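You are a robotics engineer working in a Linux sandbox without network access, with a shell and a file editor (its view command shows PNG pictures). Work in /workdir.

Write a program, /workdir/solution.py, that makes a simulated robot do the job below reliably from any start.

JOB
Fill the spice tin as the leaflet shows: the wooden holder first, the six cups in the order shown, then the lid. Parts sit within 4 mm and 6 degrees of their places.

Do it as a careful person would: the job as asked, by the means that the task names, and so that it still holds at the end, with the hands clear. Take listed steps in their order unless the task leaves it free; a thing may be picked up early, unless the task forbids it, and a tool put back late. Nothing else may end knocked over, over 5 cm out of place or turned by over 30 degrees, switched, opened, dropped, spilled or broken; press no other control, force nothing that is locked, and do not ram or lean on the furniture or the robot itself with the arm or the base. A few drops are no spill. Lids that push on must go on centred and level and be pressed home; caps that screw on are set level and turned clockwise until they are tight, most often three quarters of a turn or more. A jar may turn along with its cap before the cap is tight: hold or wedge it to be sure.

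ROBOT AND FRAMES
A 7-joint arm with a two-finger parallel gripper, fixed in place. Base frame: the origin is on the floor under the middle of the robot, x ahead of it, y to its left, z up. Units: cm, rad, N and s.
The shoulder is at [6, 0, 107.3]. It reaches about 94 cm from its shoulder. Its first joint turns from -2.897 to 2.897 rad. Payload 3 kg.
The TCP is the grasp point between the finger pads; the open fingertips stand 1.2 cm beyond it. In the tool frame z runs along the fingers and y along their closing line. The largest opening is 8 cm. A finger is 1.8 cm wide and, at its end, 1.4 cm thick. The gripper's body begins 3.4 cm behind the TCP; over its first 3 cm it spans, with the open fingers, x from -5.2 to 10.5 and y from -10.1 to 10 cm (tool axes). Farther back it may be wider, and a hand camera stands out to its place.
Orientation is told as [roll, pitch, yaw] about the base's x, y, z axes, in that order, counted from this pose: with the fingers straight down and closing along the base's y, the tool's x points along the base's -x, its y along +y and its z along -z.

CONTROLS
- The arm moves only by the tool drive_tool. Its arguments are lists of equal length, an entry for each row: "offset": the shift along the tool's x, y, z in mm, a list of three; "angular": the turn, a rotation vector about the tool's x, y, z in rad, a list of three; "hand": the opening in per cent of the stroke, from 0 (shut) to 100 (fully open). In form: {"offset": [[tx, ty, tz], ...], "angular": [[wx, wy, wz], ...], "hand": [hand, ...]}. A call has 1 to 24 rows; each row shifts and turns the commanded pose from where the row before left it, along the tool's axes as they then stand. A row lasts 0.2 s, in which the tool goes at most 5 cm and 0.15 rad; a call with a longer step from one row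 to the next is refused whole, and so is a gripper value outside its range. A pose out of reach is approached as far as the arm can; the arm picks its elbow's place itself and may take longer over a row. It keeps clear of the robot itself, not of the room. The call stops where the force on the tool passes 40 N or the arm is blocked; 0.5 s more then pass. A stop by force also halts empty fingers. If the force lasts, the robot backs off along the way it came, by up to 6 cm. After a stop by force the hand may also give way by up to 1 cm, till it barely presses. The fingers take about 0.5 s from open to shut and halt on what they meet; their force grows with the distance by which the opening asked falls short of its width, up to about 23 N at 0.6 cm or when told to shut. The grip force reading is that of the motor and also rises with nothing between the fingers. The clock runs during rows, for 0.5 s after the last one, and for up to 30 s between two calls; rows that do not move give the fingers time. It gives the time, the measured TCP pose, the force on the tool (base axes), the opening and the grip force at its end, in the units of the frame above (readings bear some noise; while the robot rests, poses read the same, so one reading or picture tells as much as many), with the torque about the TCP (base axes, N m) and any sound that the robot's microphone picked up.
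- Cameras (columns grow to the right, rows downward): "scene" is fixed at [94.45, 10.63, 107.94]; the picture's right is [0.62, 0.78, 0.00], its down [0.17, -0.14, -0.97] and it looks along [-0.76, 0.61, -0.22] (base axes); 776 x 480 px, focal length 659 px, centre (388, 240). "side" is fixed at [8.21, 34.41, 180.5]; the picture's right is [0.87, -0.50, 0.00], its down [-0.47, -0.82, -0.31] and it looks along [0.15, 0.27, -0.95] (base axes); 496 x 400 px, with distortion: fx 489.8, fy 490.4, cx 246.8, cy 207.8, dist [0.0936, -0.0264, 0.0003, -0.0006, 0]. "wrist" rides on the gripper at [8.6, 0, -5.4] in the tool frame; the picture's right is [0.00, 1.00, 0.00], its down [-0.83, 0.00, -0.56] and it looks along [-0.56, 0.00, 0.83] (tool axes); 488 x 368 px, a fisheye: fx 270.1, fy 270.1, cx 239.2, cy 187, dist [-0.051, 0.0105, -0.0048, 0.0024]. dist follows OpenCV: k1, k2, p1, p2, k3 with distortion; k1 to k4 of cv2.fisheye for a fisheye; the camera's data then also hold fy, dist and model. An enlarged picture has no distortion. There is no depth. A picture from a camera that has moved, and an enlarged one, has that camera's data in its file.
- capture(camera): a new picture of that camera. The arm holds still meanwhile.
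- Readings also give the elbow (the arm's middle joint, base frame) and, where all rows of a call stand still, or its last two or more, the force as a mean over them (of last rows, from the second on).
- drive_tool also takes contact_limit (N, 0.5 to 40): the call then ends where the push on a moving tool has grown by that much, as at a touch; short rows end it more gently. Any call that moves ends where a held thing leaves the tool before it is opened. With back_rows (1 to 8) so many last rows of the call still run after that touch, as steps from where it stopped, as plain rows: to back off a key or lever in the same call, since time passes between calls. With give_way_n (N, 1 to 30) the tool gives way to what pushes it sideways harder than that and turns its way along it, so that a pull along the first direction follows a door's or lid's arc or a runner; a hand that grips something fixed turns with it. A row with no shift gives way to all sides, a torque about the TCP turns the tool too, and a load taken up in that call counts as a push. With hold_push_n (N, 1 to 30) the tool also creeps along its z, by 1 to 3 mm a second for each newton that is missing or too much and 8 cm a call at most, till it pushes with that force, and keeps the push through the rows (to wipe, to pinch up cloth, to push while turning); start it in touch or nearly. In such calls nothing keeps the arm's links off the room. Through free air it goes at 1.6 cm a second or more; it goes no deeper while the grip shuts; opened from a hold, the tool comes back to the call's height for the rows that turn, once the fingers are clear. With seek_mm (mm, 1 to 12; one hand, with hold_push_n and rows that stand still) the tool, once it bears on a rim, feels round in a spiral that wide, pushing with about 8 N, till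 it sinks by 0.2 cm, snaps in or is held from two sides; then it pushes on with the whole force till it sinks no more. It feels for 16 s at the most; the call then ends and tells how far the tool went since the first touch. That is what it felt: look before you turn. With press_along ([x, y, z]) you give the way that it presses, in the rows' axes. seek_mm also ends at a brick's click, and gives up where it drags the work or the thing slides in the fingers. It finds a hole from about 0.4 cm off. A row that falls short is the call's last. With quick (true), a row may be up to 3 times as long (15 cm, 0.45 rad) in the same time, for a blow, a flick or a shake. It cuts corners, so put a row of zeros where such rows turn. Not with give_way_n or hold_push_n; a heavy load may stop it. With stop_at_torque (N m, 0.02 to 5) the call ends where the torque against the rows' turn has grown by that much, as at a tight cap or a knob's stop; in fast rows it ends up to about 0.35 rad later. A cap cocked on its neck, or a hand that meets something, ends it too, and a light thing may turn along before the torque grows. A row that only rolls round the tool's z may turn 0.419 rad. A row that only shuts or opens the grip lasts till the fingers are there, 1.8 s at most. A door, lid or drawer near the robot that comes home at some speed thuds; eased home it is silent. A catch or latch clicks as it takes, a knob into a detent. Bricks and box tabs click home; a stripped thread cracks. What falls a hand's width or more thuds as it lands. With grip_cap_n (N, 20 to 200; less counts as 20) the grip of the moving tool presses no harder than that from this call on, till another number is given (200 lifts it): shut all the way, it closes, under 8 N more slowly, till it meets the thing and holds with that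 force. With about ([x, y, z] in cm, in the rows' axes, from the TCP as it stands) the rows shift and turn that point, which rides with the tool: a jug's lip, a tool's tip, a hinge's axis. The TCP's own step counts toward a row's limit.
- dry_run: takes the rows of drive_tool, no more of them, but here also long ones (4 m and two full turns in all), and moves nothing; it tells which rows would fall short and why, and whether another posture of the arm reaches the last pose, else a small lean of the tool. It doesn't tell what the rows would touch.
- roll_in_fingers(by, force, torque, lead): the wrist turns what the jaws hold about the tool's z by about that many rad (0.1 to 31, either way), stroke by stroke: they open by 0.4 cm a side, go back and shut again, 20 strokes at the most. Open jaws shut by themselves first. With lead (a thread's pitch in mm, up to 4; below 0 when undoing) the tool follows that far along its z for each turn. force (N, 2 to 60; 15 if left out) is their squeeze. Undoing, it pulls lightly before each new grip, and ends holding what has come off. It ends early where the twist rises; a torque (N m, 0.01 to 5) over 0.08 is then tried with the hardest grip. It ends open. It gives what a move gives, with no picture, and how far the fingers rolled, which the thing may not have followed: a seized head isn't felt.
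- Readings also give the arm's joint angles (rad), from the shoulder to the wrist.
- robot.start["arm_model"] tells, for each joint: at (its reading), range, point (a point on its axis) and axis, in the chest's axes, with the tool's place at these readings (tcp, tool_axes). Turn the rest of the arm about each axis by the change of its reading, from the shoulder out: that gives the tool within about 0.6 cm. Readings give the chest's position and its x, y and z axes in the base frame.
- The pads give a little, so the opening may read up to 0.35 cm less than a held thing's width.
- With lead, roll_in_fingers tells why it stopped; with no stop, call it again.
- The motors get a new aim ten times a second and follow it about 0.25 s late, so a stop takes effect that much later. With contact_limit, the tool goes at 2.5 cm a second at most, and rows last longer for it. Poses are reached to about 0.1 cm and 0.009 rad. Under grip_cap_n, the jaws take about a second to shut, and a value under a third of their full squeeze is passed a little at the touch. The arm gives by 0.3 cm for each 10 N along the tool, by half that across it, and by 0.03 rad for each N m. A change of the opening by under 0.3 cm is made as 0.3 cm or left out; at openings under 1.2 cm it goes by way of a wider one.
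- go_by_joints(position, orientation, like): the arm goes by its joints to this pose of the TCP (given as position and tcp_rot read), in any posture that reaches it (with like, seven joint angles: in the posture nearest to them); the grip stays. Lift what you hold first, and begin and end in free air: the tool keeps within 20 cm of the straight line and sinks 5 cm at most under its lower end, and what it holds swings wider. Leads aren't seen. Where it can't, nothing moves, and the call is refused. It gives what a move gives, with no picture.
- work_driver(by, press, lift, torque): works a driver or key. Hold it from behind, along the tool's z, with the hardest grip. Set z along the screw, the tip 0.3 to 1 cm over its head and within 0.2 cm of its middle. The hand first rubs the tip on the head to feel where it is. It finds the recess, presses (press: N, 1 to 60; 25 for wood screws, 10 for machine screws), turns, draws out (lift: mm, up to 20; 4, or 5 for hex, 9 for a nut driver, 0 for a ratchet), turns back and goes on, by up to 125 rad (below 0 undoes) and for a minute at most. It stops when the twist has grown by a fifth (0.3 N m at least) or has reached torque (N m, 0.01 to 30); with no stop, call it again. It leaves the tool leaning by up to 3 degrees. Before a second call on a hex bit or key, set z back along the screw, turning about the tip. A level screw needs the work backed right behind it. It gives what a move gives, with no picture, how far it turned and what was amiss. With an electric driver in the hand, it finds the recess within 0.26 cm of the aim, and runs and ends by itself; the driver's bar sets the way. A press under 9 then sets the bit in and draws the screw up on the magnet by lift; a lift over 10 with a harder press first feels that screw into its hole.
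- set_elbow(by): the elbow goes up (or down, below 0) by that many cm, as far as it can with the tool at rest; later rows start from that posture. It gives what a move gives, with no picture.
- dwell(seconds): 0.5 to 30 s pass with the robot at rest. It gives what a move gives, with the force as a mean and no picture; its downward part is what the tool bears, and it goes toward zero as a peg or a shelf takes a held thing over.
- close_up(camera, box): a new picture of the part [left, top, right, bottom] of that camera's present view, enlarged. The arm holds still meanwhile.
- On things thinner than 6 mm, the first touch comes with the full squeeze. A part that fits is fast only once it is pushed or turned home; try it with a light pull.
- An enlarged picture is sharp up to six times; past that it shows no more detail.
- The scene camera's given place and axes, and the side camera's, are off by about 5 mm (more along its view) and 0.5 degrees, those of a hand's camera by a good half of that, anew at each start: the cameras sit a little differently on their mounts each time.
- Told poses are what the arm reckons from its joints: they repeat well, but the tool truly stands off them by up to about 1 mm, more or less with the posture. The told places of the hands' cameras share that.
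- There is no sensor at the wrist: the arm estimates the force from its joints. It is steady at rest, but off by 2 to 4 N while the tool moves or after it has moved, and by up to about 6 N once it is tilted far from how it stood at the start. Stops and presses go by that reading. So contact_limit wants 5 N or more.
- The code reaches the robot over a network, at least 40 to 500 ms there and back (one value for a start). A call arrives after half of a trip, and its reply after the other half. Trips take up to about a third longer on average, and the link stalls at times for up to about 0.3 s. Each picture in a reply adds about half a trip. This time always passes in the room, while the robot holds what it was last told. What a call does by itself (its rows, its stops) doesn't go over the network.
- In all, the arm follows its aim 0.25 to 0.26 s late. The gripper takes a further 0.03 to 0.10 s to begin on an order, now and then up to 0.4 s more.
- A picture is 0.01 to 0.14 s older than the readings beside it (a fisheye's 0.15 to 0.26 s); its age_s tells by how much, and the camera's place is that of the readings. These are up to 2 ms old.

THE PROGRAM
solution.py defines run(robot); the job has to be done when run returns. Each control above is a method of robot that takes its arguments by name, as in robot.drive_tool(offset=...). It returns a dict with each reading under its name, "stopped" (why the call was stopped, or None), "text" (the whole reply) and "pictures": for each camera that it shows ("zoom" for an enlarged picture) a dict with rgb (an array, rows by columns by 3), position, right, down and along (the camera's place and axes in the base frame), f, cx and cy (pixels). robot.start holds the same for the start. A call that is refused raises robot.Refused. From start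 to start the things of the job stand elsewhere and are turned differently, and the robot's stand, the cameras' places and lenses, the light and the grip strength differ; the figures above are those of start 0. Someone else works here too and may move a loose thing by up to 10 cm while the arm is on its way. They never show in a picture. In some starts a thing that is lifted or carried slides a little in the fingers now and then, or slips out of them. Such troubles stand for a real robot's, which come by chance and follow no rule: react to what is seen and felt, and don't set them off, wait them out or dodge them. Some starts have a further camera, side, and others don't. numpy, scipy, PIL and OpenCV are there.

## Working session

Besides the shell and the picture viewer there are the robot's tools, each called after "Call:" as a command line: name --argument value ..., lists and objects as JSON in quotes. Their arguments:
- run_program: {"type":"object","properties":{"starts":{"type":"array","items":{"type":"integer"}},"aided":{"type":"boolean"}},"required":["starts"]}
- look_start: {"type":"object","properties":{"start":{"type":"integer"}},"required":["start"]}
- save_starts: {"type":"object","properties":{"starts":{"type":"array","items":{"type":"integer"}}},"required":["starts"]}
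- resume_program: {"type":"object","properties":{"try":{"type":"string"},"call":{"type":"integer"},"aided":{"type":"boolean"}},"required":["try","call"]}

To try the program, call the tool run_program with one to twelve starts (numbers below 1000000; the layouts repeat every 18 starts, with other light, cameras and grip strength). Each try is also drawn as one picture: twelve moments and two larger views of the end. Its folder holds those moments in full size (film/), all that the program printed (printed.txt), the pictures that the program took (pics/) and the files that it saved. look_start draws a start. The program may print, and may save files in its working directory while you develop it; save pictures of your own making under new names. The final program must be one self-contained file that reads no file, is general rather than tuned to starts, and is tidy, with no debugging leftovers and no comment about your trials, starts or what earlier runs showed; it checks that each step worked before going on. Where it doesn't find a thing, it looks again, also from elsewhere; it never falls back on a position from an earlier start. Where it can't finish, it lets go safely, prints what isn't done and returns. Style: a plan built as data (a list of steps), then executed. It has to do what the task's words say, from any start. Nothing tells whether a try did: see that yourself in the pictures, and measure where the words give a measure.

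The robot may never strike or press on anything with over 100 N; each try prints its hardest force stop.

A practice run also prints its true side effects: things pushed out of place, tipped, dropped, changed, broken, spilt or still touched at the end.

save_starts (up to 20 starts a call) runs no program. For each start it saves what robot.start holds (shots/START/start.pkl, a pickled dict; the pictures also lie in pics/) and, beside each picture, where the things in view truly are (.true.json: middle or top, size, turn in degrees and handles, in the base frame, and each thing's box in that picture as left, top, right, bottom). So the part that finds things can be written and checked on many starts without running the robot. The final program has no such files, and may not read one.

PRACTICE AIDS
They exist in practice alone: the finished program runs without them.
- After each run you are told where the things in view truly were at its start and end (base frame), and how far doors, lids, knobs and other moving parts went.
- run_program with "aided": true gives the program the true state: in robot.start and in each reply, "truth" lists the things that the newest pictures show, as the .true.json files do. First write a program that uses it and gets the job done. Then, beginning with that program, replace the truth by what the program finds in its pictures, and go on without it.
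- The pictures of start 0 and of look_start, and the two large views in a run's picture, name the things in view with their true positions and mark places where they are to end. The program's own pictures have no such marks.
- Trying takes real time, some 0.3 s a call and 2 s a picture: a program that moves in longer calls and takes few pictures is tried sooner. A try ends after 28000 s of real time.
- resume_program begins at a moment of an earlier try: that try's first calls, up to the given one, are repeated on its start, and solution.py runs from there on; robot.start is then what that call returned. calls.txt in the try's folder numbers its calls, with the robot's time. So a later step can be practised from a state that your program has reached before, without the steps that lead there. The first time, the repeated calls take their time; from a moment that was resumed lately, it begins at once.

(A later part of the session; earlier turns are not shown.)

View /tmp/m_scene_0.png

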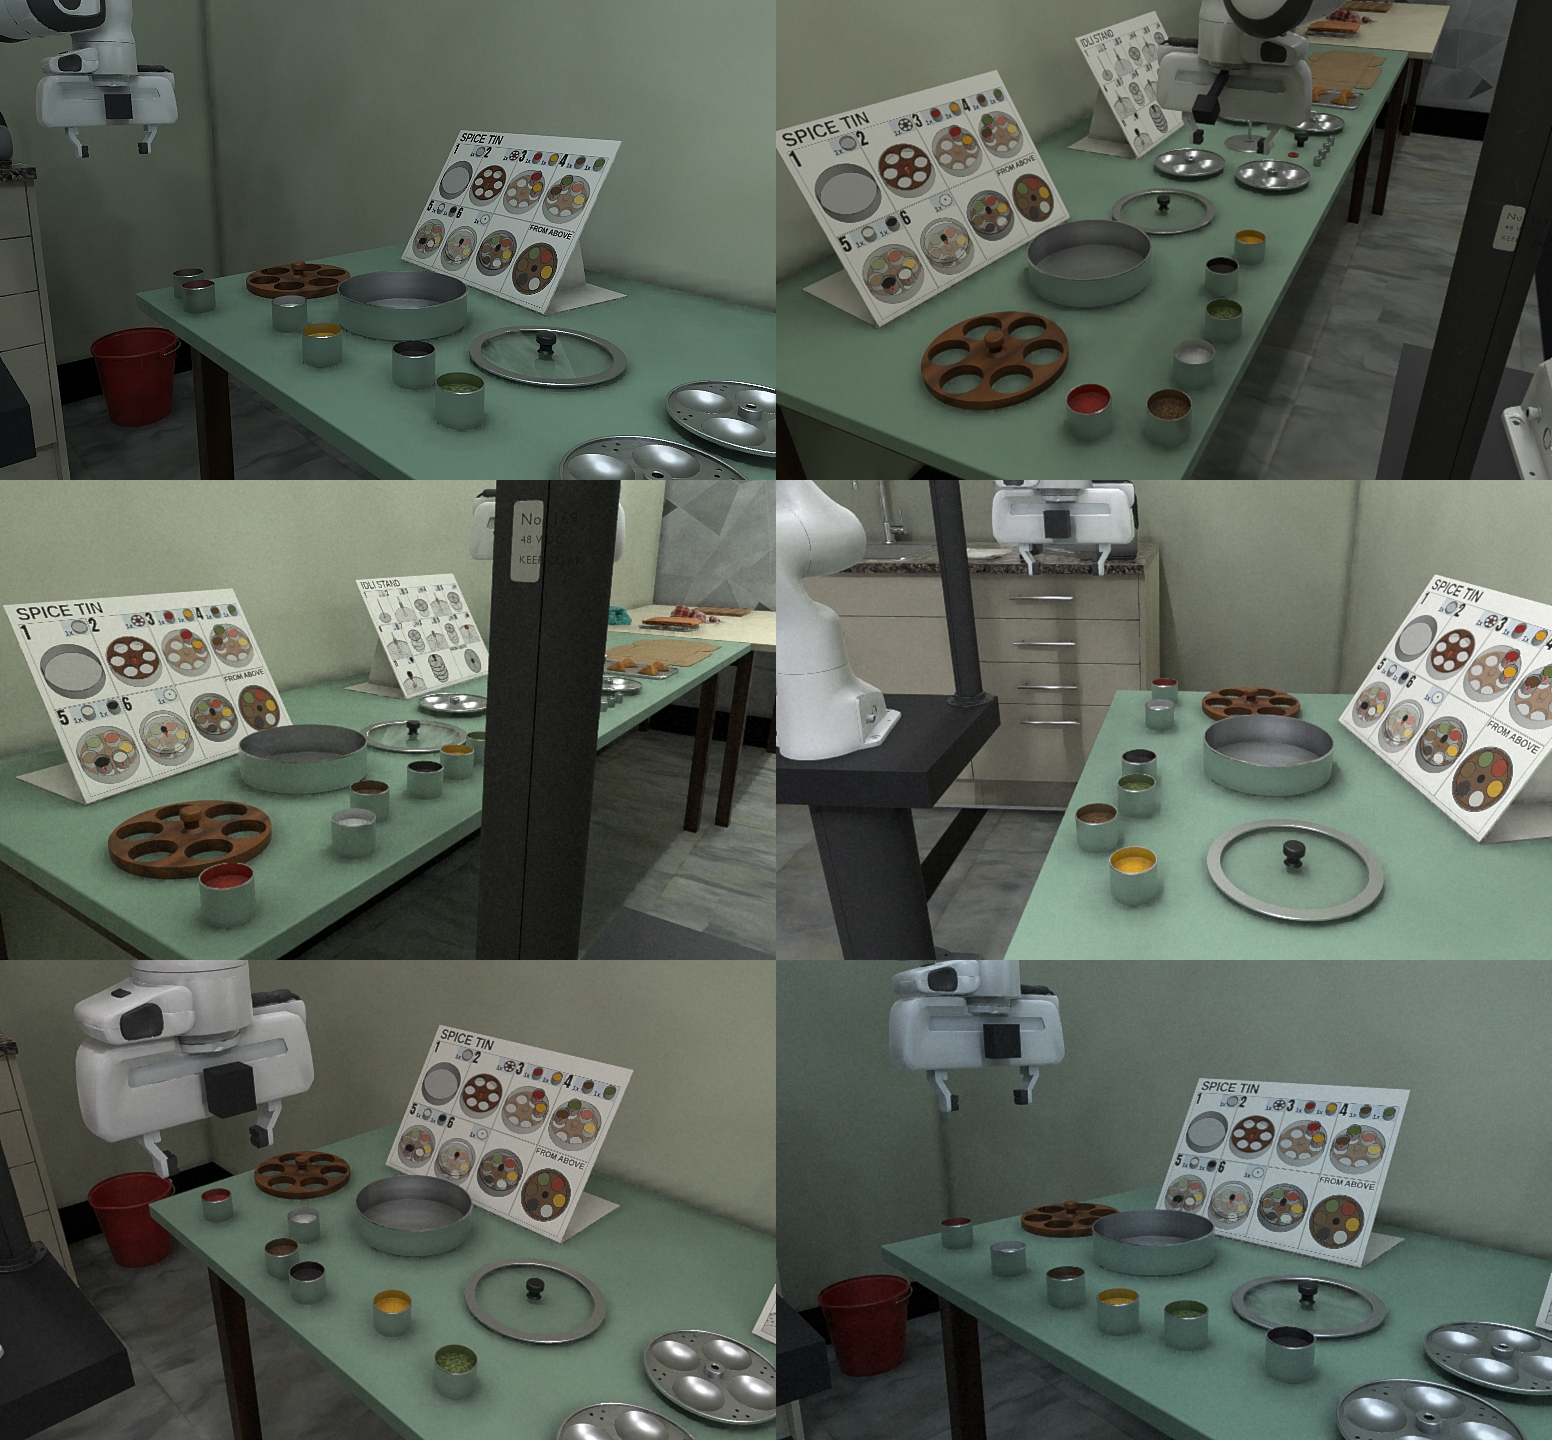

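View /tmp/m_scene_1.png

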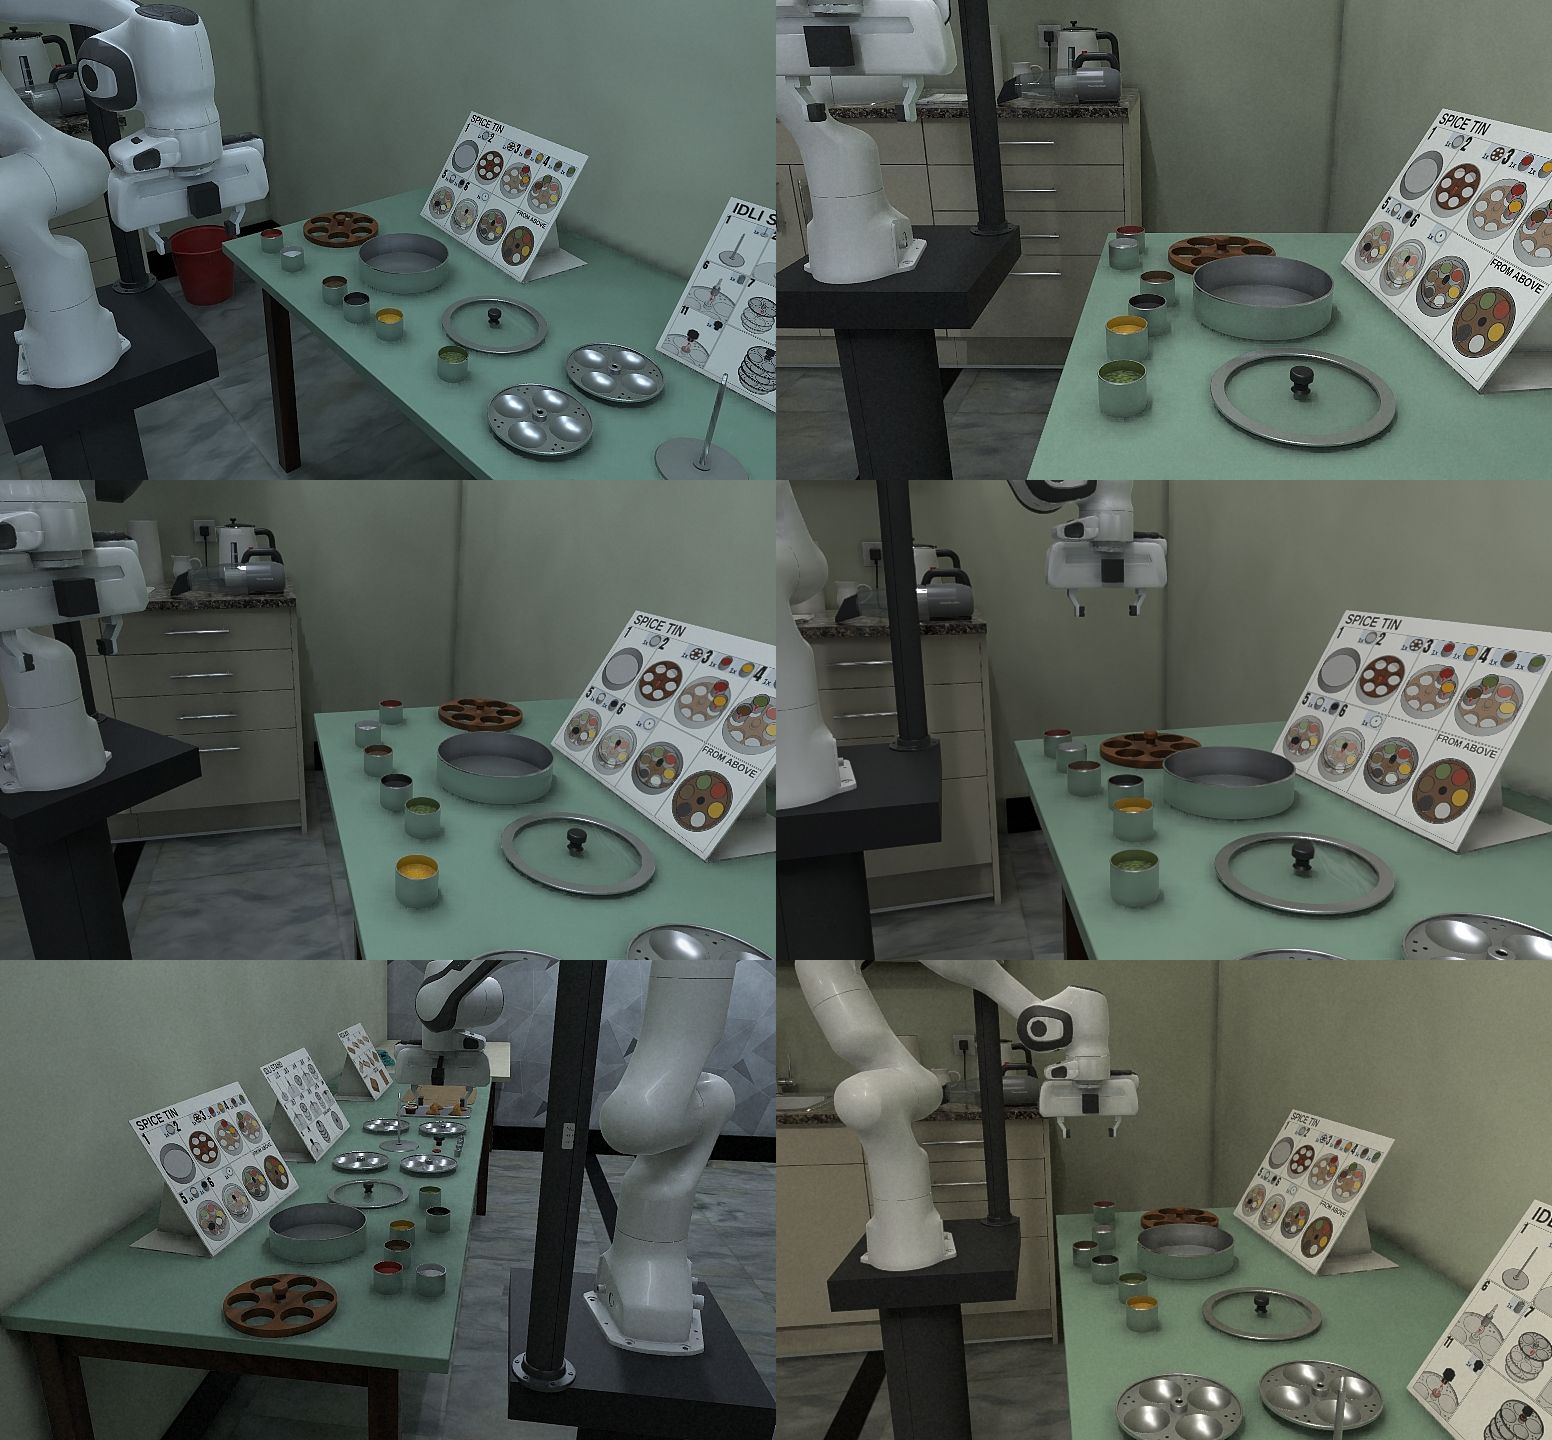

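View /tmp/m_scene_2.png

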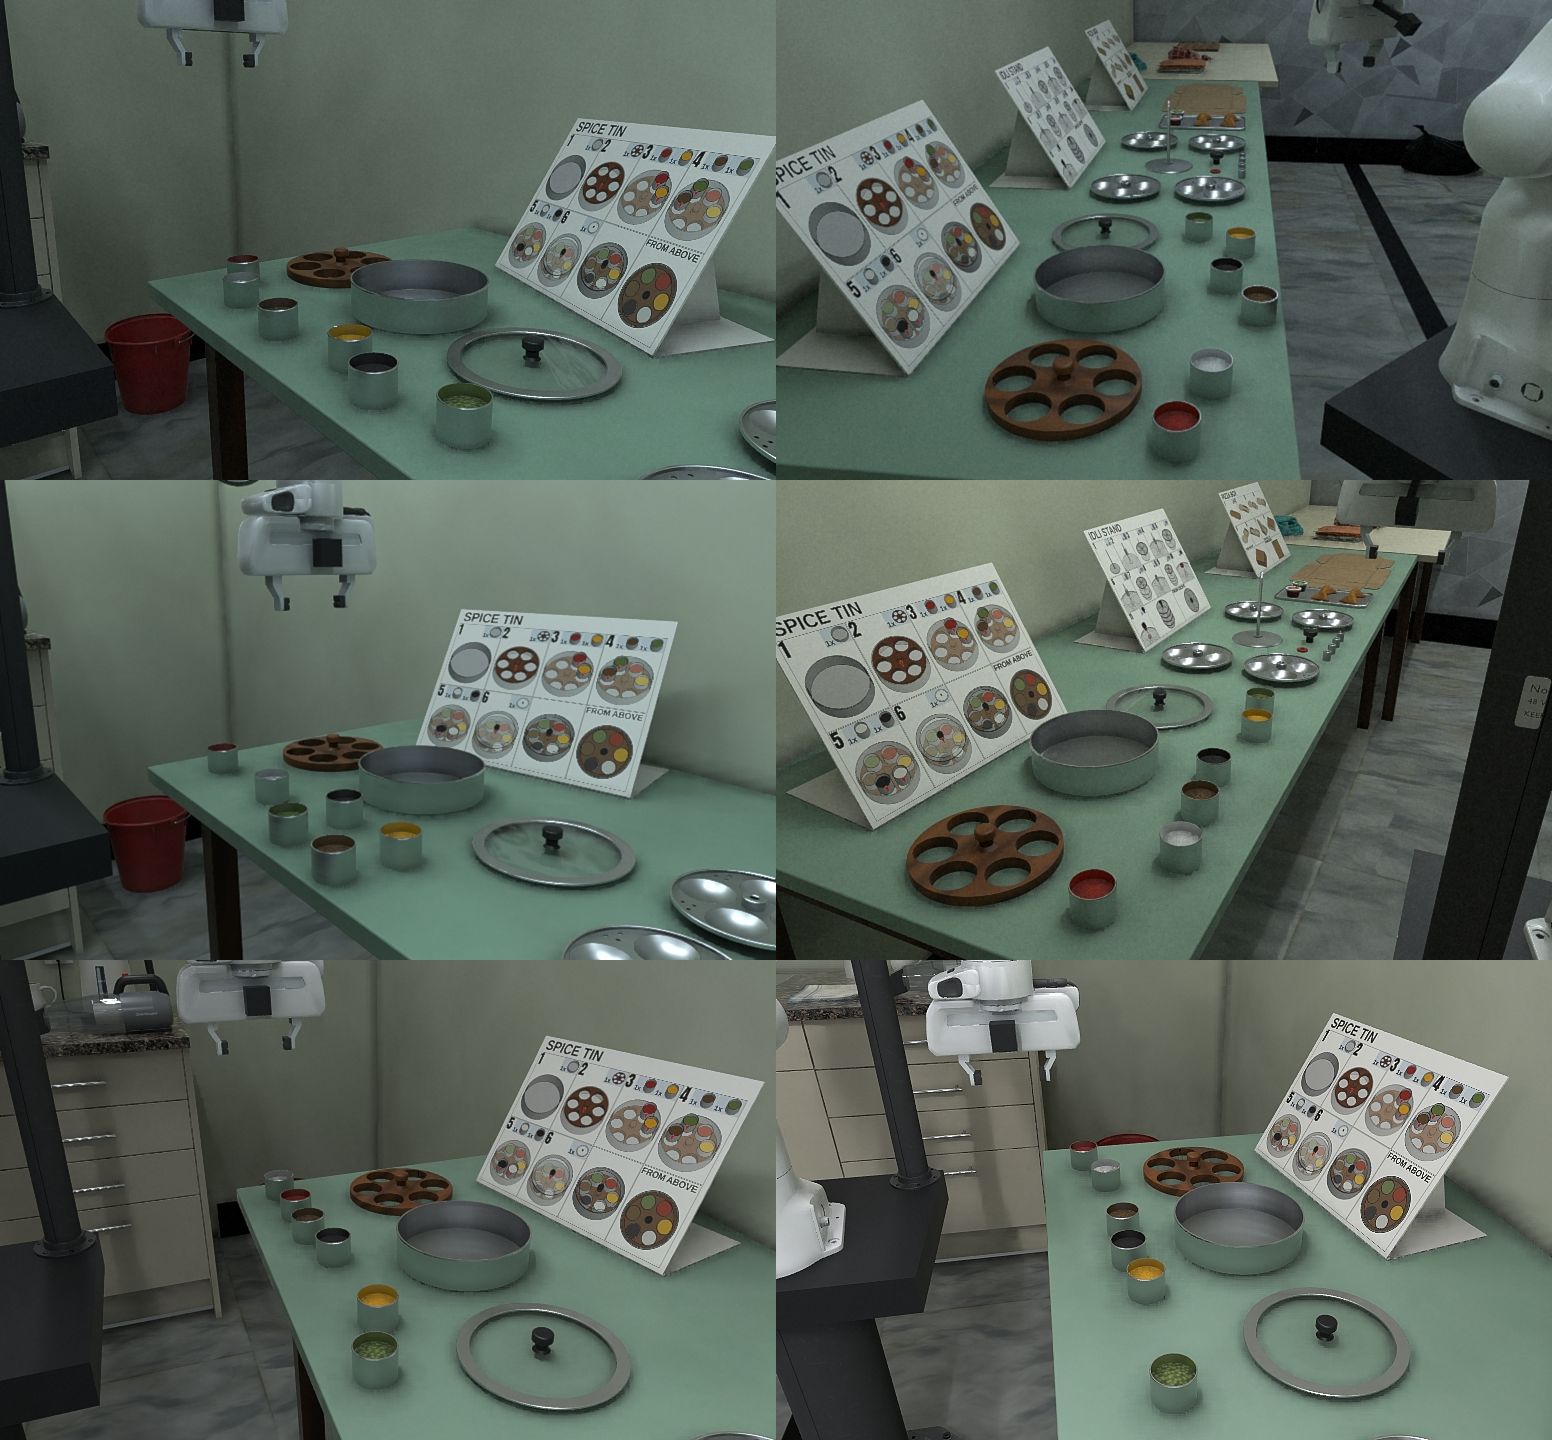

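View /tmp/m_side_0.png

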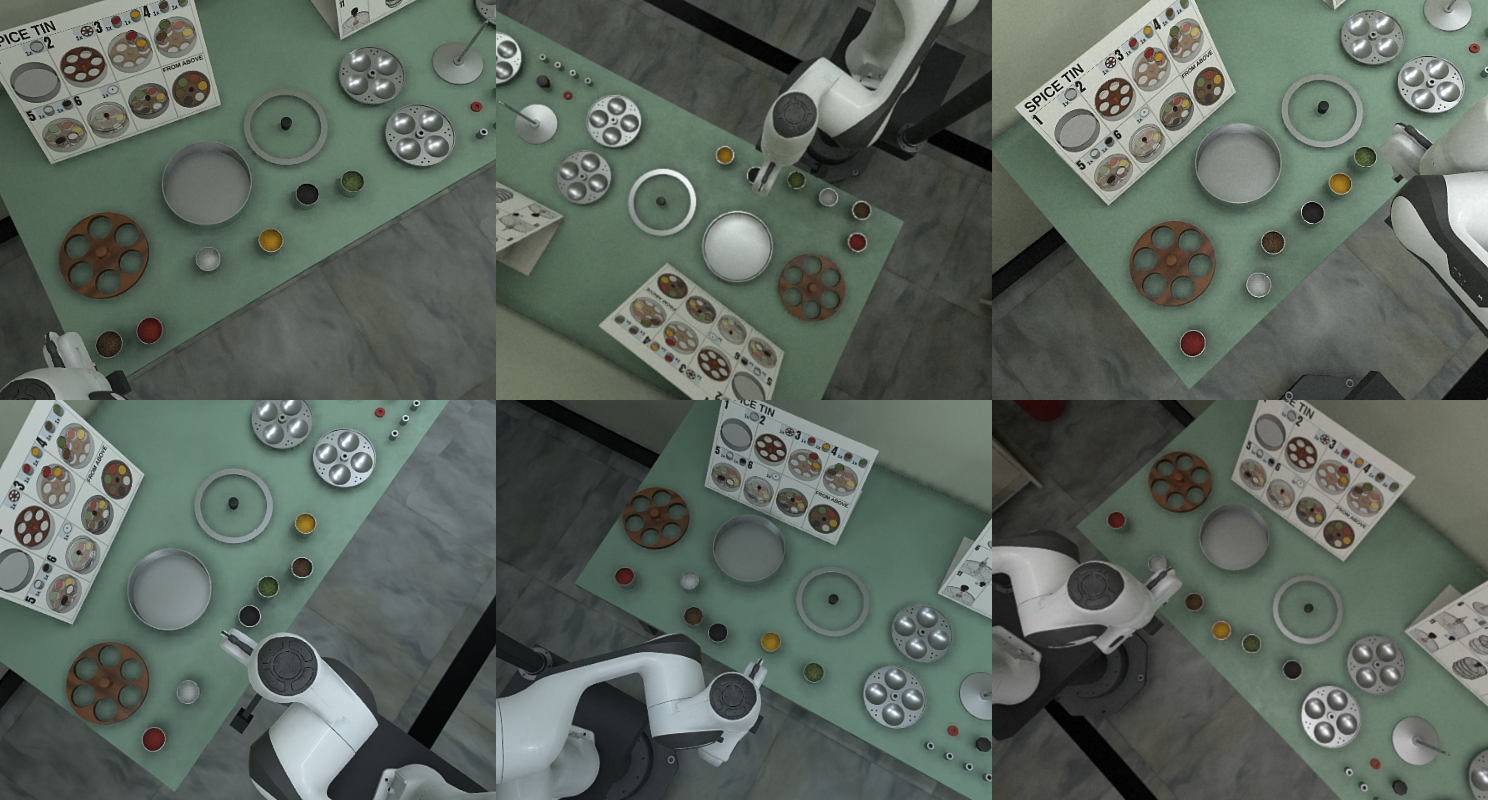

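```bash
cd /workdir; python3 -c "
import pickle,json,glob,numpy as np
np.set_printoptions(precision=2,suppress=True,linewidth=200)
for i in range(18):
    s=pickle.load(open(f'shots/{i}/start.pkl','rb'))
    print('==',i)
    for c,p in s['pictures'].items():
        print('  ',c,p['position']-(np.array(s['position']) if c=='wrist' else 0),p['along'],p['f'],p['cx'],p['cy'],p['rgb'].shape,p.get('model'))
"
cat > solution.py <<'E'
from PIL import Image
def run(robot):
    r=robot.close_up(camera='scene',box=[0,90,310,340])
    print(r['text'])
    r=robot.close_up(camera='side',box=[20,30,250,210])
    r=robot.close_up(camera='scene',box=[150,180,310,290])
    r=robot.close_up(camera='scene',box=[100,290,330,440])
    r=robot.close_up(camera='scene',box=[340,220,500,310])
    r=robot.close_up(camera='wrist',box=[100,100,300,250])
    print({k:v for k,v in r['pictures']['zoom'].items() if k!='rgb'}, r['pictures']['zoom']['rgb'].shape)
    print(r['text'])
    print([a for a in dir(robot) if not a.startswith('_')])
E
```

```text
== 0
   scene [ 94.45  10.63 107.94] [-0.76  0.61 -0.22] 659.4 388.0 240.0 (480, 776, 3) None
   wrist [-8.62 -0.14  5.4 ] [ 0.56  0.   -0.83] 270.1 239.2 187.0 (368, 488, 3) fisheye
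   side [  8.21  34.41 180.5 ] [ 0.15  0.27 -0.95] 489.8 246.8 207.8 (400, 496, 3) radial
== 1
   scene [-62.03  22.26 128.64] [ 0.8   0.36 -0.47] 646.3 388.0 240.0 (480, 776, 3) None
   wrist [-8.59  0.15  5.34] [ 0.56  0.   -0.83] 270.1 239.2 187.0 (368, 488, 3) fisheye
   side [ 12.79  70.03 183.5 ] [ 0.05 -0.1  -0.99] 367.2 246.8 207.8 (400, 496, 3) radial
== 2
   scene [-44.89   4.07 109.68] [ 0.76  0.6  -0.27] 659.4 388.0 240.0 (480, 776, 3) None
   wrist [-8.62 -0.19  5.38] [ 0.56  0.   -0.83] 270.1 239.2 187.0 (368, 488, 3) fisheye
   side [ -2.97  44.71 177.78] [ 0.19  0.21 -0.96] 462.8 246.8 207.8 (400, 496, 3) radial
== 3
   scene [102.51  64.48 117.53] [-0.93 -0.07 -0.36] 639.6 388.0 240.0 (480, 776, 3) None
   wrist [-8.49 -0.08  5.37] [ 0.56  0.   -0.83] 270.1 239.2 187.0 (368, 488, 3) fisheye
   side [  2.98  46.16 184.34] [ 0.15  0.11 -0.98] 452.8 246.8 207.8 (400, 496, 3) radial
== 4
   scene [ 89.18   2.44 132.13] [-0.67  0.58 -0.47] 659.4 388.0 240.0 (480, 776, 3) None
   wrist [-8.68  0.12  5.41] [ 0.56 -0.   -0.83] 270.1 239.2 187.0 (368, 488, 3) fisheye
   side [ 44.74  18.6  217.2 ] [-0.14  0.25 -0.96] 542.8 246.8 207.8 (400, 496, 3) radial
== 5
   scene [ 95.87   1.03 110.45] [-0.69  0.68 -0.26] 659.4 388.0 240.0 (480, 776, 3) None
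   wrist [-8.57  0.13  5.42] [ 0.56 -0.   -0.83] 270.1 239.2 187.0 (368, 488, 3) fisheye
   side [ 48.82  45.32 180.8 ] [-0.11  0.11 -0.99] 371.5 246.8 207.8 (400, 496, 3) radial
== 6
   scene [115.36 -11.56 143.82] [-0.73  0.53 -0.43] 659.4 388.0 240.0 (480, 776, 3) None
   wrist [-8.75 -0.09  5.41] [ 0.56 -0.   -0.83] 270.1 239.2 187.0 (368, 488, 3) fisheye
   side [ 11.38  29.97 186.3 ] [ 0.05  0.25 -0.97] 499.3 246.8 207.8 (400, 496, 3) radial
== 7
   scene [110.63  54.07 113.33] [-0.95 -0.02 -0.31] 659.1 388.0 240.0 (480, 776, 3) None
   wrist [-8.8  -0.01  5.38] [ 0.56 -0.   -0.83] 270.1 239.2 187.0 (368, 488, 3) fisheye
   side [ 56.64  45.17 175.27] [-0.26  0.12 -0.96] 439.1 246.8 207.8 (400, 496, 3) radial
== 8
   scene [106.76 -46.21 117.94] [-0.53  0.78 -0.34] 580.1 388.0 240.0 (480, 776, 3) None
   wrist [-8.48  0.13  5.38] [ 0.56  0.   -0.83] 270.1 239.2 187.0 (368, 488, 3) fisheye
   side [ 53.63  15.87 189.51] [ 0.03  0.15 -0.99] 333.5 246.8 207.8 (400, 496, 3) radial
== 9
   scene [112.74  24.45 108.74] [-0.93  0.3  -0.23] 659.4 388.0 240.0 (480, 776, 3) None
   wrist [-8.63  0.11  5.38] [ 0.56  0.   -0.83] 270.1 239.2 187.0 (368, 488, 3) fisheye
   side [ 41.88  28.32 180.08] [-0.07  0.18 -0.98] 382.5 246.8 207.8 (400, 496, 3) radial
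== 10
   scene [-98.34  25.97 129.91] [ 0.92  0.16 -0.35] 659.4 388.0 240.0 (480, 776, 3) None
   wrist [-8.66  0.16  5.39] [ 0.56  0.   -0.83] 270.1 239.2 187.0 (368, 488, 3) fisheye
   side [  2.94  50.21 183.37] [ 0.16 -0.01 -0.99] 426.8 246.8 207.8 (400, 496, 3) radial
== 11
   scene [141.82  28.54 123.53] [-0.95  0.16 -0.28] 659.4 388.0 240.0 (480, 776, 3) None
   wrist [-8.78 -0.04  5.4 ] [ 0.56 -0.   -0.83] 270.1 239.2 187.0 (368, 488, 3) fisheye
   side [  2.2   29.34 184.13] [ 0.18  0.17 -0.97] 460.6 246.8 207.8 (400, 496, 3) radial
== 12
   scene [ 92.59   3.27 106.59] [-0.78  0.58 -0.23] 659.4 388.0 240.0 (480, 776, 3) None
   wrist [-8.75  0.    5.39] [ 0.56 -0.   -0.83] 270.1 239.2 187.0 (368, 488, 3) fisheye
   side [ 29.74  38.45 178.66] [-0.03  0.14 -0.99] 374.2 246.8 207.8 (400, 496, 3) radial
== 13
   scene [-21.93  76.55 122.78] [ 0.72 -0.57 -0.4 ] 659.4 388.0 240.0 (480, 776, 3) None
   wrist [-8.58 -0.15  5.4 ] [ 0.56  0.   -0.83] 270.1 239.2 187.0 (368, 488, 3) fisheye
   side [ 18.24   3.65 182.78] [ 0.32  0.15 -0.94] 539.4 246.8 207.8 (400, 496, 3) radial
== 14
   scene [104.91   0.49 109.46] [-0.77  0.59 -0.23] 659.4 388.0 240.0 (480, 776, 3) None
   wrist [-8.5   0.11  5.37] [ 0.56 -0.   -0.83] 270.1 239.2 187.0 (368, 488, 3) fisheye
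   side [ 34.86  15.24 214.09] [-0.03  0.27 -0.96] 542.8 246.8 207.8 (400, 496, 3) radial
== 15
   scene [-59.88  21.96 124.89] [ 0.82  0.38 -0.43] 659.4 388.0 240.0 (480, 776, 3) None
   wrist [-8.5   0.1   5.37] [ 0.56  0.   -0.83] 270.1 239.2 187.0 (368, 488, 3) fisheye
   side [ -2.19  30.33 177.65] [ 0.19  0.3  -0.93] 542.8 246.8 207.8 (400, 496, 3) radial
== 16
   scene [ 86.14  32.44 122.38] [-0.86  0.32 -0.4 ] 659.4 388.0 240.0 (480, 776, 3) None
   wrist [-8.65 -0.15  5.38] [ 0.56 -0.   -0.83] 270.1 239.2 187.0 (368, 488, 3) fisheye
   side [ 40.78  52.42 175.26] [-0.29  0.1  -0.95] 433.4 246.8 207.8 (400, 496, 3) radial
== 17
   scene [ 97.89  43.08 128.3 ] [-0.86  0.17 -0.48] 641.3 388.0 240.0 (480, 776, 3) None
   wrist [-8.45 -0.11  5.37] [ 0.56 -0.   -0.83] 270.1 239.2 187.0 (368, 488, 3) fisheye
   side [ 44.86  36.86 176.55] [-0.2   0.22 -0.95] 344.1 246.8 207.8 (400, 496, 3) radial
```

Call:
run_program --starts '[2]' --aided true

```text
start 2: the program ran to its end; ended at 2 s after 6 calls; force stops 0; side effects: none; picture: runs/002_start2/film.png
truly, at the start (base frame, cm): spice tin middle [25.0, 74.7, 76.6], turned -177.0 degrees; wooden cup holder middle [-1.0, 67.9, 76.1], turned -169.0 degrees; turmeric cup middle [38.9, 55.4, 76.1], turned 172.0 degrees; chilli cup middle [-8.7, 51.7, 76.1], turned -57.0 degrees; fennel cup middle [47.9, 56.1, 76.1], turned 96.0 degrees; cumin cup middle [18.1, 55.8, 76.1], turned 124.0 degrees; mustard cup middle [29.4, 54.8, 76.1], turned 8.0 degrees; salt cup middle [9.4, 51.2, 76.1], turned 163.0 degrees; spice tin lid middle [50.8, 72.2, 75.6], turned -180.0 degrees
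truly, at the end (base frame, cm): spice tin middle [25.0, 74.7, 76.6], turned -177.0 degrees; wooden cup holder middle [-1.0, 67.9, 76.1], turned -169.0 degrees; turmeric cup middle [38.9, 55.4, 76.1], turned 172.0 degrees; chilli cup middle [-8.7, 51.7, 76.1], turned -57.0 degrees; fennel cup middle [47.9, 56.1, 76.1], turned 96.0 degrees; cumin cup middle [18.1, 55.8, 76.1], turned 124.0 degrees; mustard cup middle [29.4, 54.8, 76.1], turned 8.0 degrees; salt cup middle [9.4, 51.2, 76.1], turned 163.0 degrees; spice tin lid middle [50.8, 72.2, 75.6], turned -180.0 degrees
1.92 times; it has an f, cx and cy of its own
{'position': array([ 28.07,  42.12, 108.85]), 'right': array([4.0e-04, 1.0e+00, 1.4e-03]), 'down': array([ 0.8279, -0.001 ,  0.5608]), 'along': array([ 0.5608,  0.0009, -0.8279]), 'f': 578.4, 'cx': 349.3, 'cy': 275.8, 'age_s': 0.198} (488, 488, 3)
2.14 times; it has an f, cx and cy of its own
['Refused', 'start']
```

```bash
cd /workdir; ls -R runs/002_start2; cat runs/002_start2/calls.txt; cat runs/002_start2/printed.txt
```

```text
runs/002_start2:
calls.txt
film
film.png
pics
printed.txt
solution.py

runs/002_start2/film:
00_0s.png
01_0s.png
02_0s.png
03_0s.png
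04_0s.png
05_0s.png
06_2s.png
07_2s.png
08_2s.png
09_2s.png
10_2s.png
11_2s.png

runs/002_start2/pics:
000_scene.json
000_scene.png
000_side.json
000_side.png
000_wrist.json
000_wrist.png
001_zoom.json
001_zoom.png
002_zoom.json
002_zoom.png
003_zoom.json
003_zoom.png
004_zoom.json
004_zoom.png
005_zoom.json
005_zoom.png
006_zoom.json
006_zoom.png
1 0.1 s close_up
2 0.5 s close_up
3 0.9 s close_up
4 1.3 s close_up
5 1.7 s close_up
6 2.1 s close_up
1.92 times; it has an f, cx and cy of its own
{'position': array([ 28.07,  42.12, 108.85]), 'right': array([4.0e-04, 1.0e+00, 1.4e-03]), 'down': array([ 0.8279, -0.001 ,  0.5608]), 'along': array([ 0.5608,  0.0009, -0.8279]), 'f': 578.4, 'cx': 349.3, 'cy': 275.8, 'age_s': 0.198} (488, 488, 3)
2.14 times; it has an f, cx and cy of its own
['Refused', 'start']
```

View /workdir/runs/002_start2/film.png

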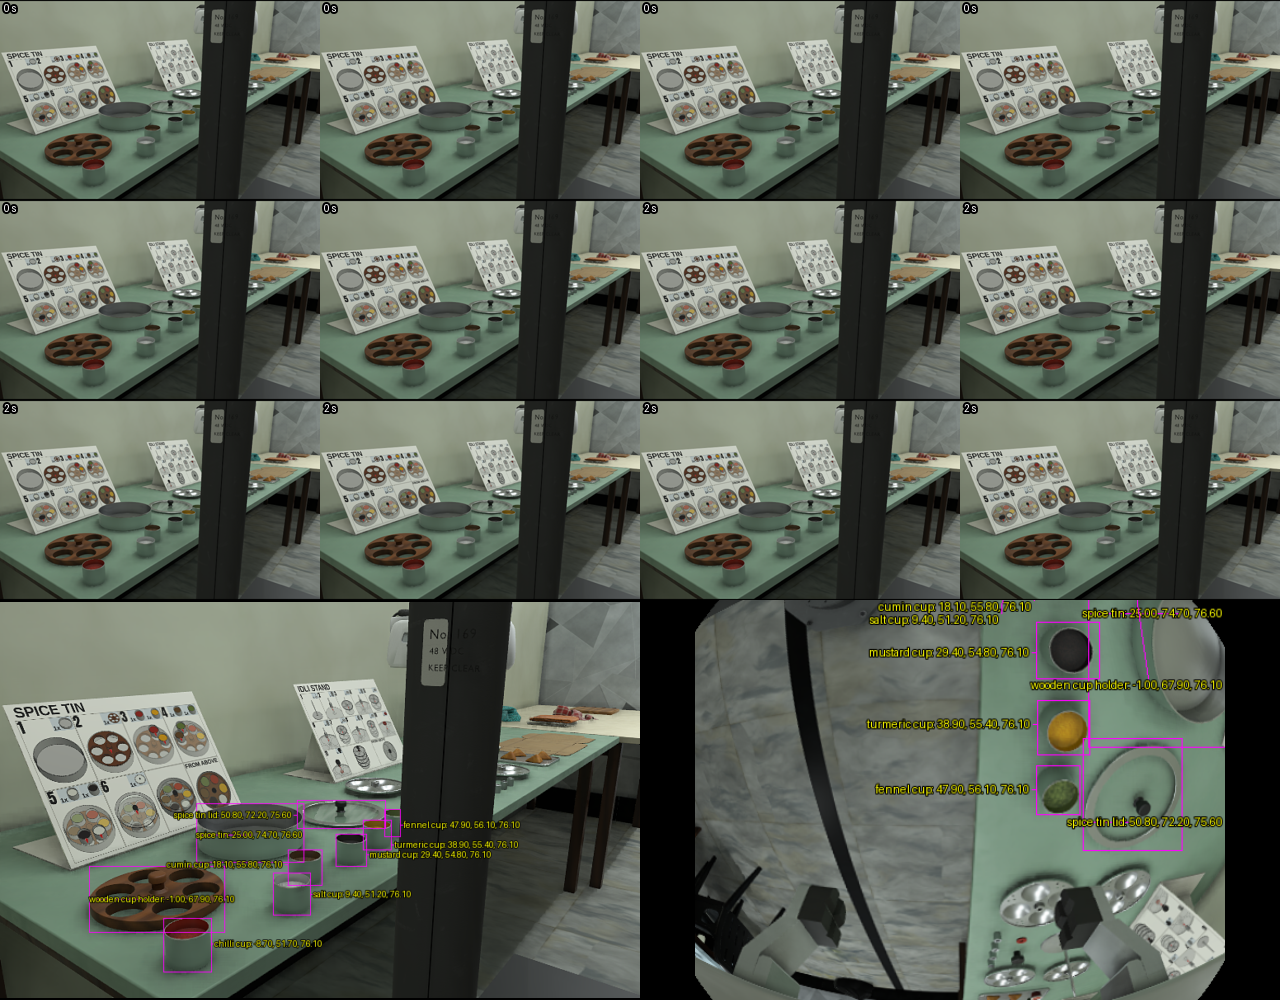

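View /workdir/runs/002_start2/pics/001_zoom.png

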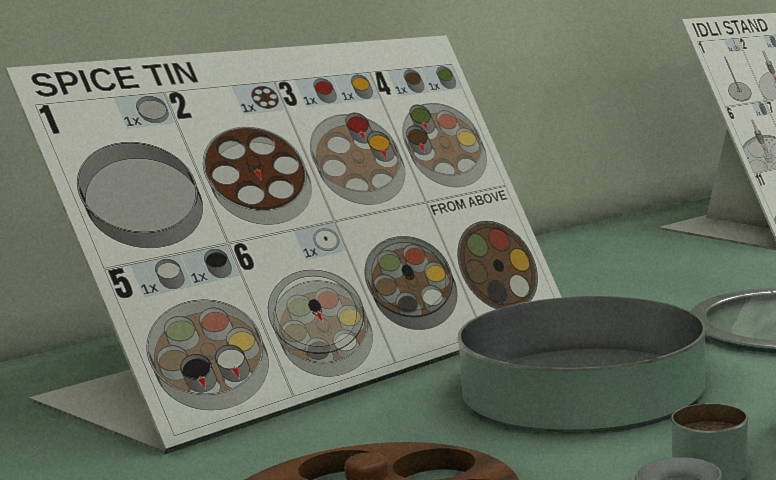

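View /workdir/runs/002_start2/pics/003_zoom.png

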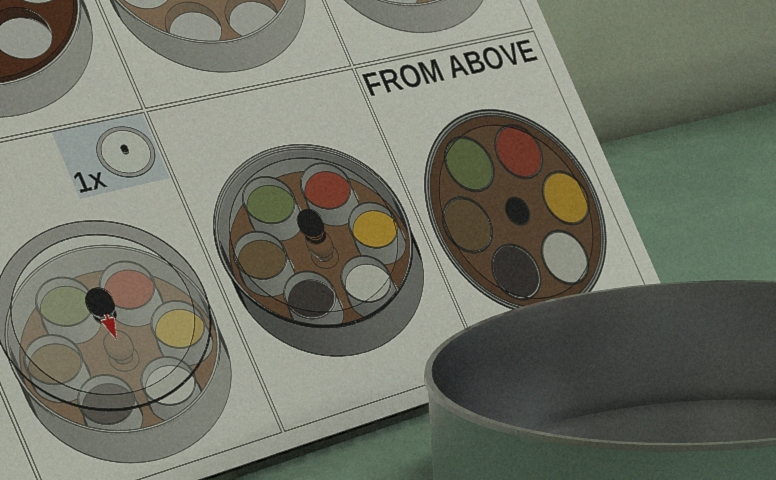

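View /workdir/runs/002_start2/pics/004_zoom.png

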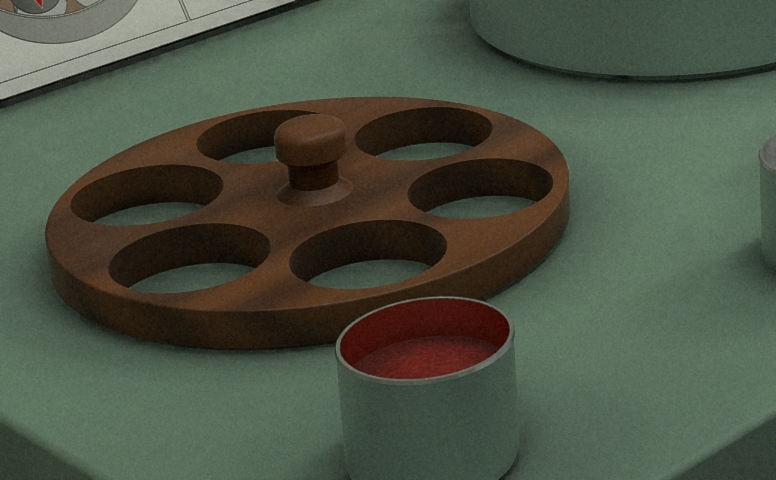

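View /workdir/runs/002_start2/pics/005_zoom.png

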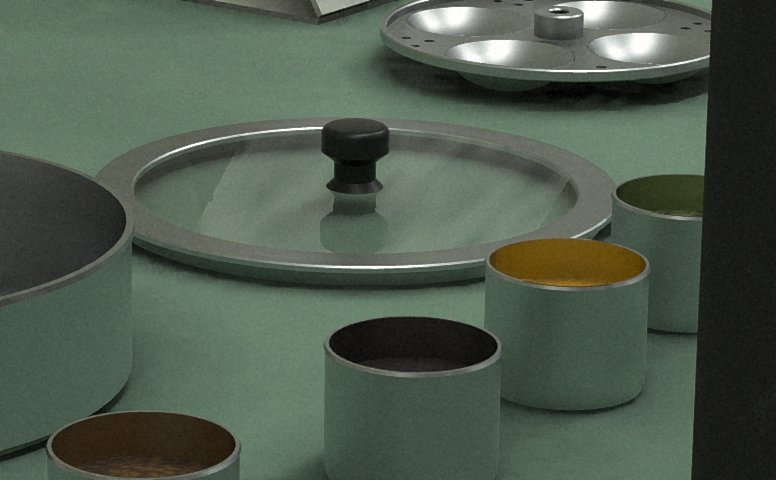

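```bash
mkdir -p /workdir/dev; cd /workdir; cat > dev/base.py <<'E'
import numpy as np, cv2, pickle, time
from scipy.spatial.transform import Rotation as Rot
np.set_printoptions(precision=3,suppress=True,linewidth=200)
R0=np.diag([-1.,1,-1])
def rot_of(r): return Rot.from_euler('xyz',r['tcp_rot']).as_matrix()@R0
def tool_rot(yaw,lean=0.):
    return Rot.from_euler('z',yaw).as_matrix()@Rot.from_euler('y',-lean).as_matrix()@R0
class A:
    def __init__(s,robot):
        s.r=robot; s.last=robot.start; s.hand=100; s.log=[]
    @property
    def p(s): return np.array(s.last['position'])
    @property
    def R(s): return rot_of(s.last)
    def rows(s,p,R,step=3.5,astep=0.13):
        p0,Ra=s.p,s.R
        w=Rot.from_matrix(Ra.T@R).as_rotvec()
        n=max(1,int(np.ceil(max(np.linalg.norm(p-p0)/step,np.linalg.norm(w)/astep))))
        off=[];ang=[]
        for i in range(n):
            Ri=Ra@Rot.from_rotvec(w*i/n).as_matrix()
            off.append((Ri.T@(p-p0)/n*10).tolist()); ang.append((w/n).tolist())
        return off,ang
    def move(s,p,R=None,hand=None,step=3.5,**kw):
        p=np.array(p,float); R=s.R if R is None else R
        if hand is not None: s.hand=hand
        off,ang=s.rows(p,R,step)
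        for i in range(0,len(off),24):
            t=time.time()
            s.last=s.r.drive_tool(offset=off[i:i+24],angular=ang[i:i+24],hand=[s.hand]*len(off[i:i+24]),**kw)
        r=s.last
        print('move',p,'err',s.p-p,Rot.from_matrix(s.R@R.T).as_rotvec(),'t',r['clock'],'F',r['wrist_force'],'op',r['opening'],r['grasp_force'],r['stopped'],list(r['pictures']),r['joint angles'])
        return r
    def keep(s,tag,r):
        for c,pic in r['pictures'].items():
            s.log.append(dict(tag=tag,cam=c,pic=pic,p=s.p,R=s.R,truth=r.get('truth'),opening=s.last['opening']))
        return r
    def cap(s,cam,tag=''): return s.keep(tag,s.r.capture(camera=cam))
    def zoom(s,cam,box,tag=''): return s.keep(tag,s.r.close_up(camera=cam,box=[int(round(b)) for b in box]))
    def save(s): pickle.dump(s.log,open('log.pkl','wb'))
def proj(pic,P):
    P=np.atleast_2d(P)-pic['position']
    x,y,z=P@pic['right'],P@pic['down'],P@pic['along']
    m=pic.get('model'); fy=pic.get('fy',pic['f'])
    if m=='fisheye':
        r=np.hypot(x,y)+1e-12; t=np.arctan2(r,z); k=pic['dist']
        td=t*(1+k[0]*t**2+k[1]*t**4+k[2]*t**6+k[3]*t**8); a,b=x/r*td,y/r*td
    else:
        a,b=x/z,y/z
        if m=='radial':
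            k1,k2,p1,p2,k3=pic['dist']; r2=a*a+b*b; g=1+k1*r2+k2*r2**2+k3*r2**3
            a,b=a*g+2*p1*a*b+p2*(r2+2*a*a),b*g+p1*(r2+2*b*b)+2*p2*a*b
    return np.stack([pic['f']*a+pic['cx'],fy*b+pic['cy']],-1)
def circ(c,r,n=90):
    a=np.linspace(0,2*np.pi,n,endpoint=False)
    return np.array(c)+r*np.stack([np.cos(a),np.sin(a),0*a],-1)
def bbox(pic,P,m=4):
    uv=proj(pic,P); h,w=pic['rgb'].shape[:2]
    return [max(0,uv[:,0].min()-m),max(0,uv[:,1].min()-m),min(w,uv[:,0].max()+m),min(h,uv[:,1].max()+m)]
E
cat > dev/t1.py <<'E'
def run(robot):
    a=A(robot); T={t['name']:np.array(t['centre']) for t in robot.start['truth']}
    print(T)
    sc=robot.start['pictures']['scene']
    r=a.move(a.p+[0,0,3]); print(r['text'])
    r=a.move(a.p+[0.1,0,0]); r=a.move(a.p+[0.1,0,0]);r=a.move(a.p)
    for name,rad in [('wooden cup holder',10),('spice tin',10.5),('spice tin lid',10.5),('turmeric cup',3.2)]:
        c=T[name]; az=np.arctan2(c[1],c[0]-6)
        for dy in ([0,-0.9,0.9] if rad>5 else [0]):
            R=tool_rot(az+dy,0.0)
            d=np.array([np.cos(az),np.sin(az),0])
            p=np.array([c[0],c[1],96. if rad>5 else 85])-d*(6 if rad>5 else 0)
            a.move(p,R)
            w=a.cap('wrist',name)['pictures']['wrist']
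            a.zoom('wrist',bbox(w,np.vstack([circ([c[0],c[1],74],rad),circ([c[0],c[1],79],rad)])),name)
    # fingers seen from the scene camera
    v=a.p-sc['position']; yaw=np.arctan2(v[1],v[0])
    p=np.array([45,40,92.]); v=p-sc['position']; yaw=np.arctan2(v[1],v[0])-np.pi
    a.move(a.p+[0,0,8]); 
    for y in (yaw+2*np.pi*(yaw<-np.pi),yaw+2*np.pi*(yaw<-np.pi)+np.pi/2):
        a.move(p,tool_rot(y),hand=65)
        a.move(p,tool_rot(y),hand=65)
        u=proj(sc,p+[0,0,1.5])[0]
        a.zoom('scene',[u[0]-80,u[1]-50,u[0]+80,u[1]+50],'fingers')
    a.cap('wrist')
    a.save()
E
cat dev/base.py dev/t1.py > solution.py
```

```text
(no output)
```

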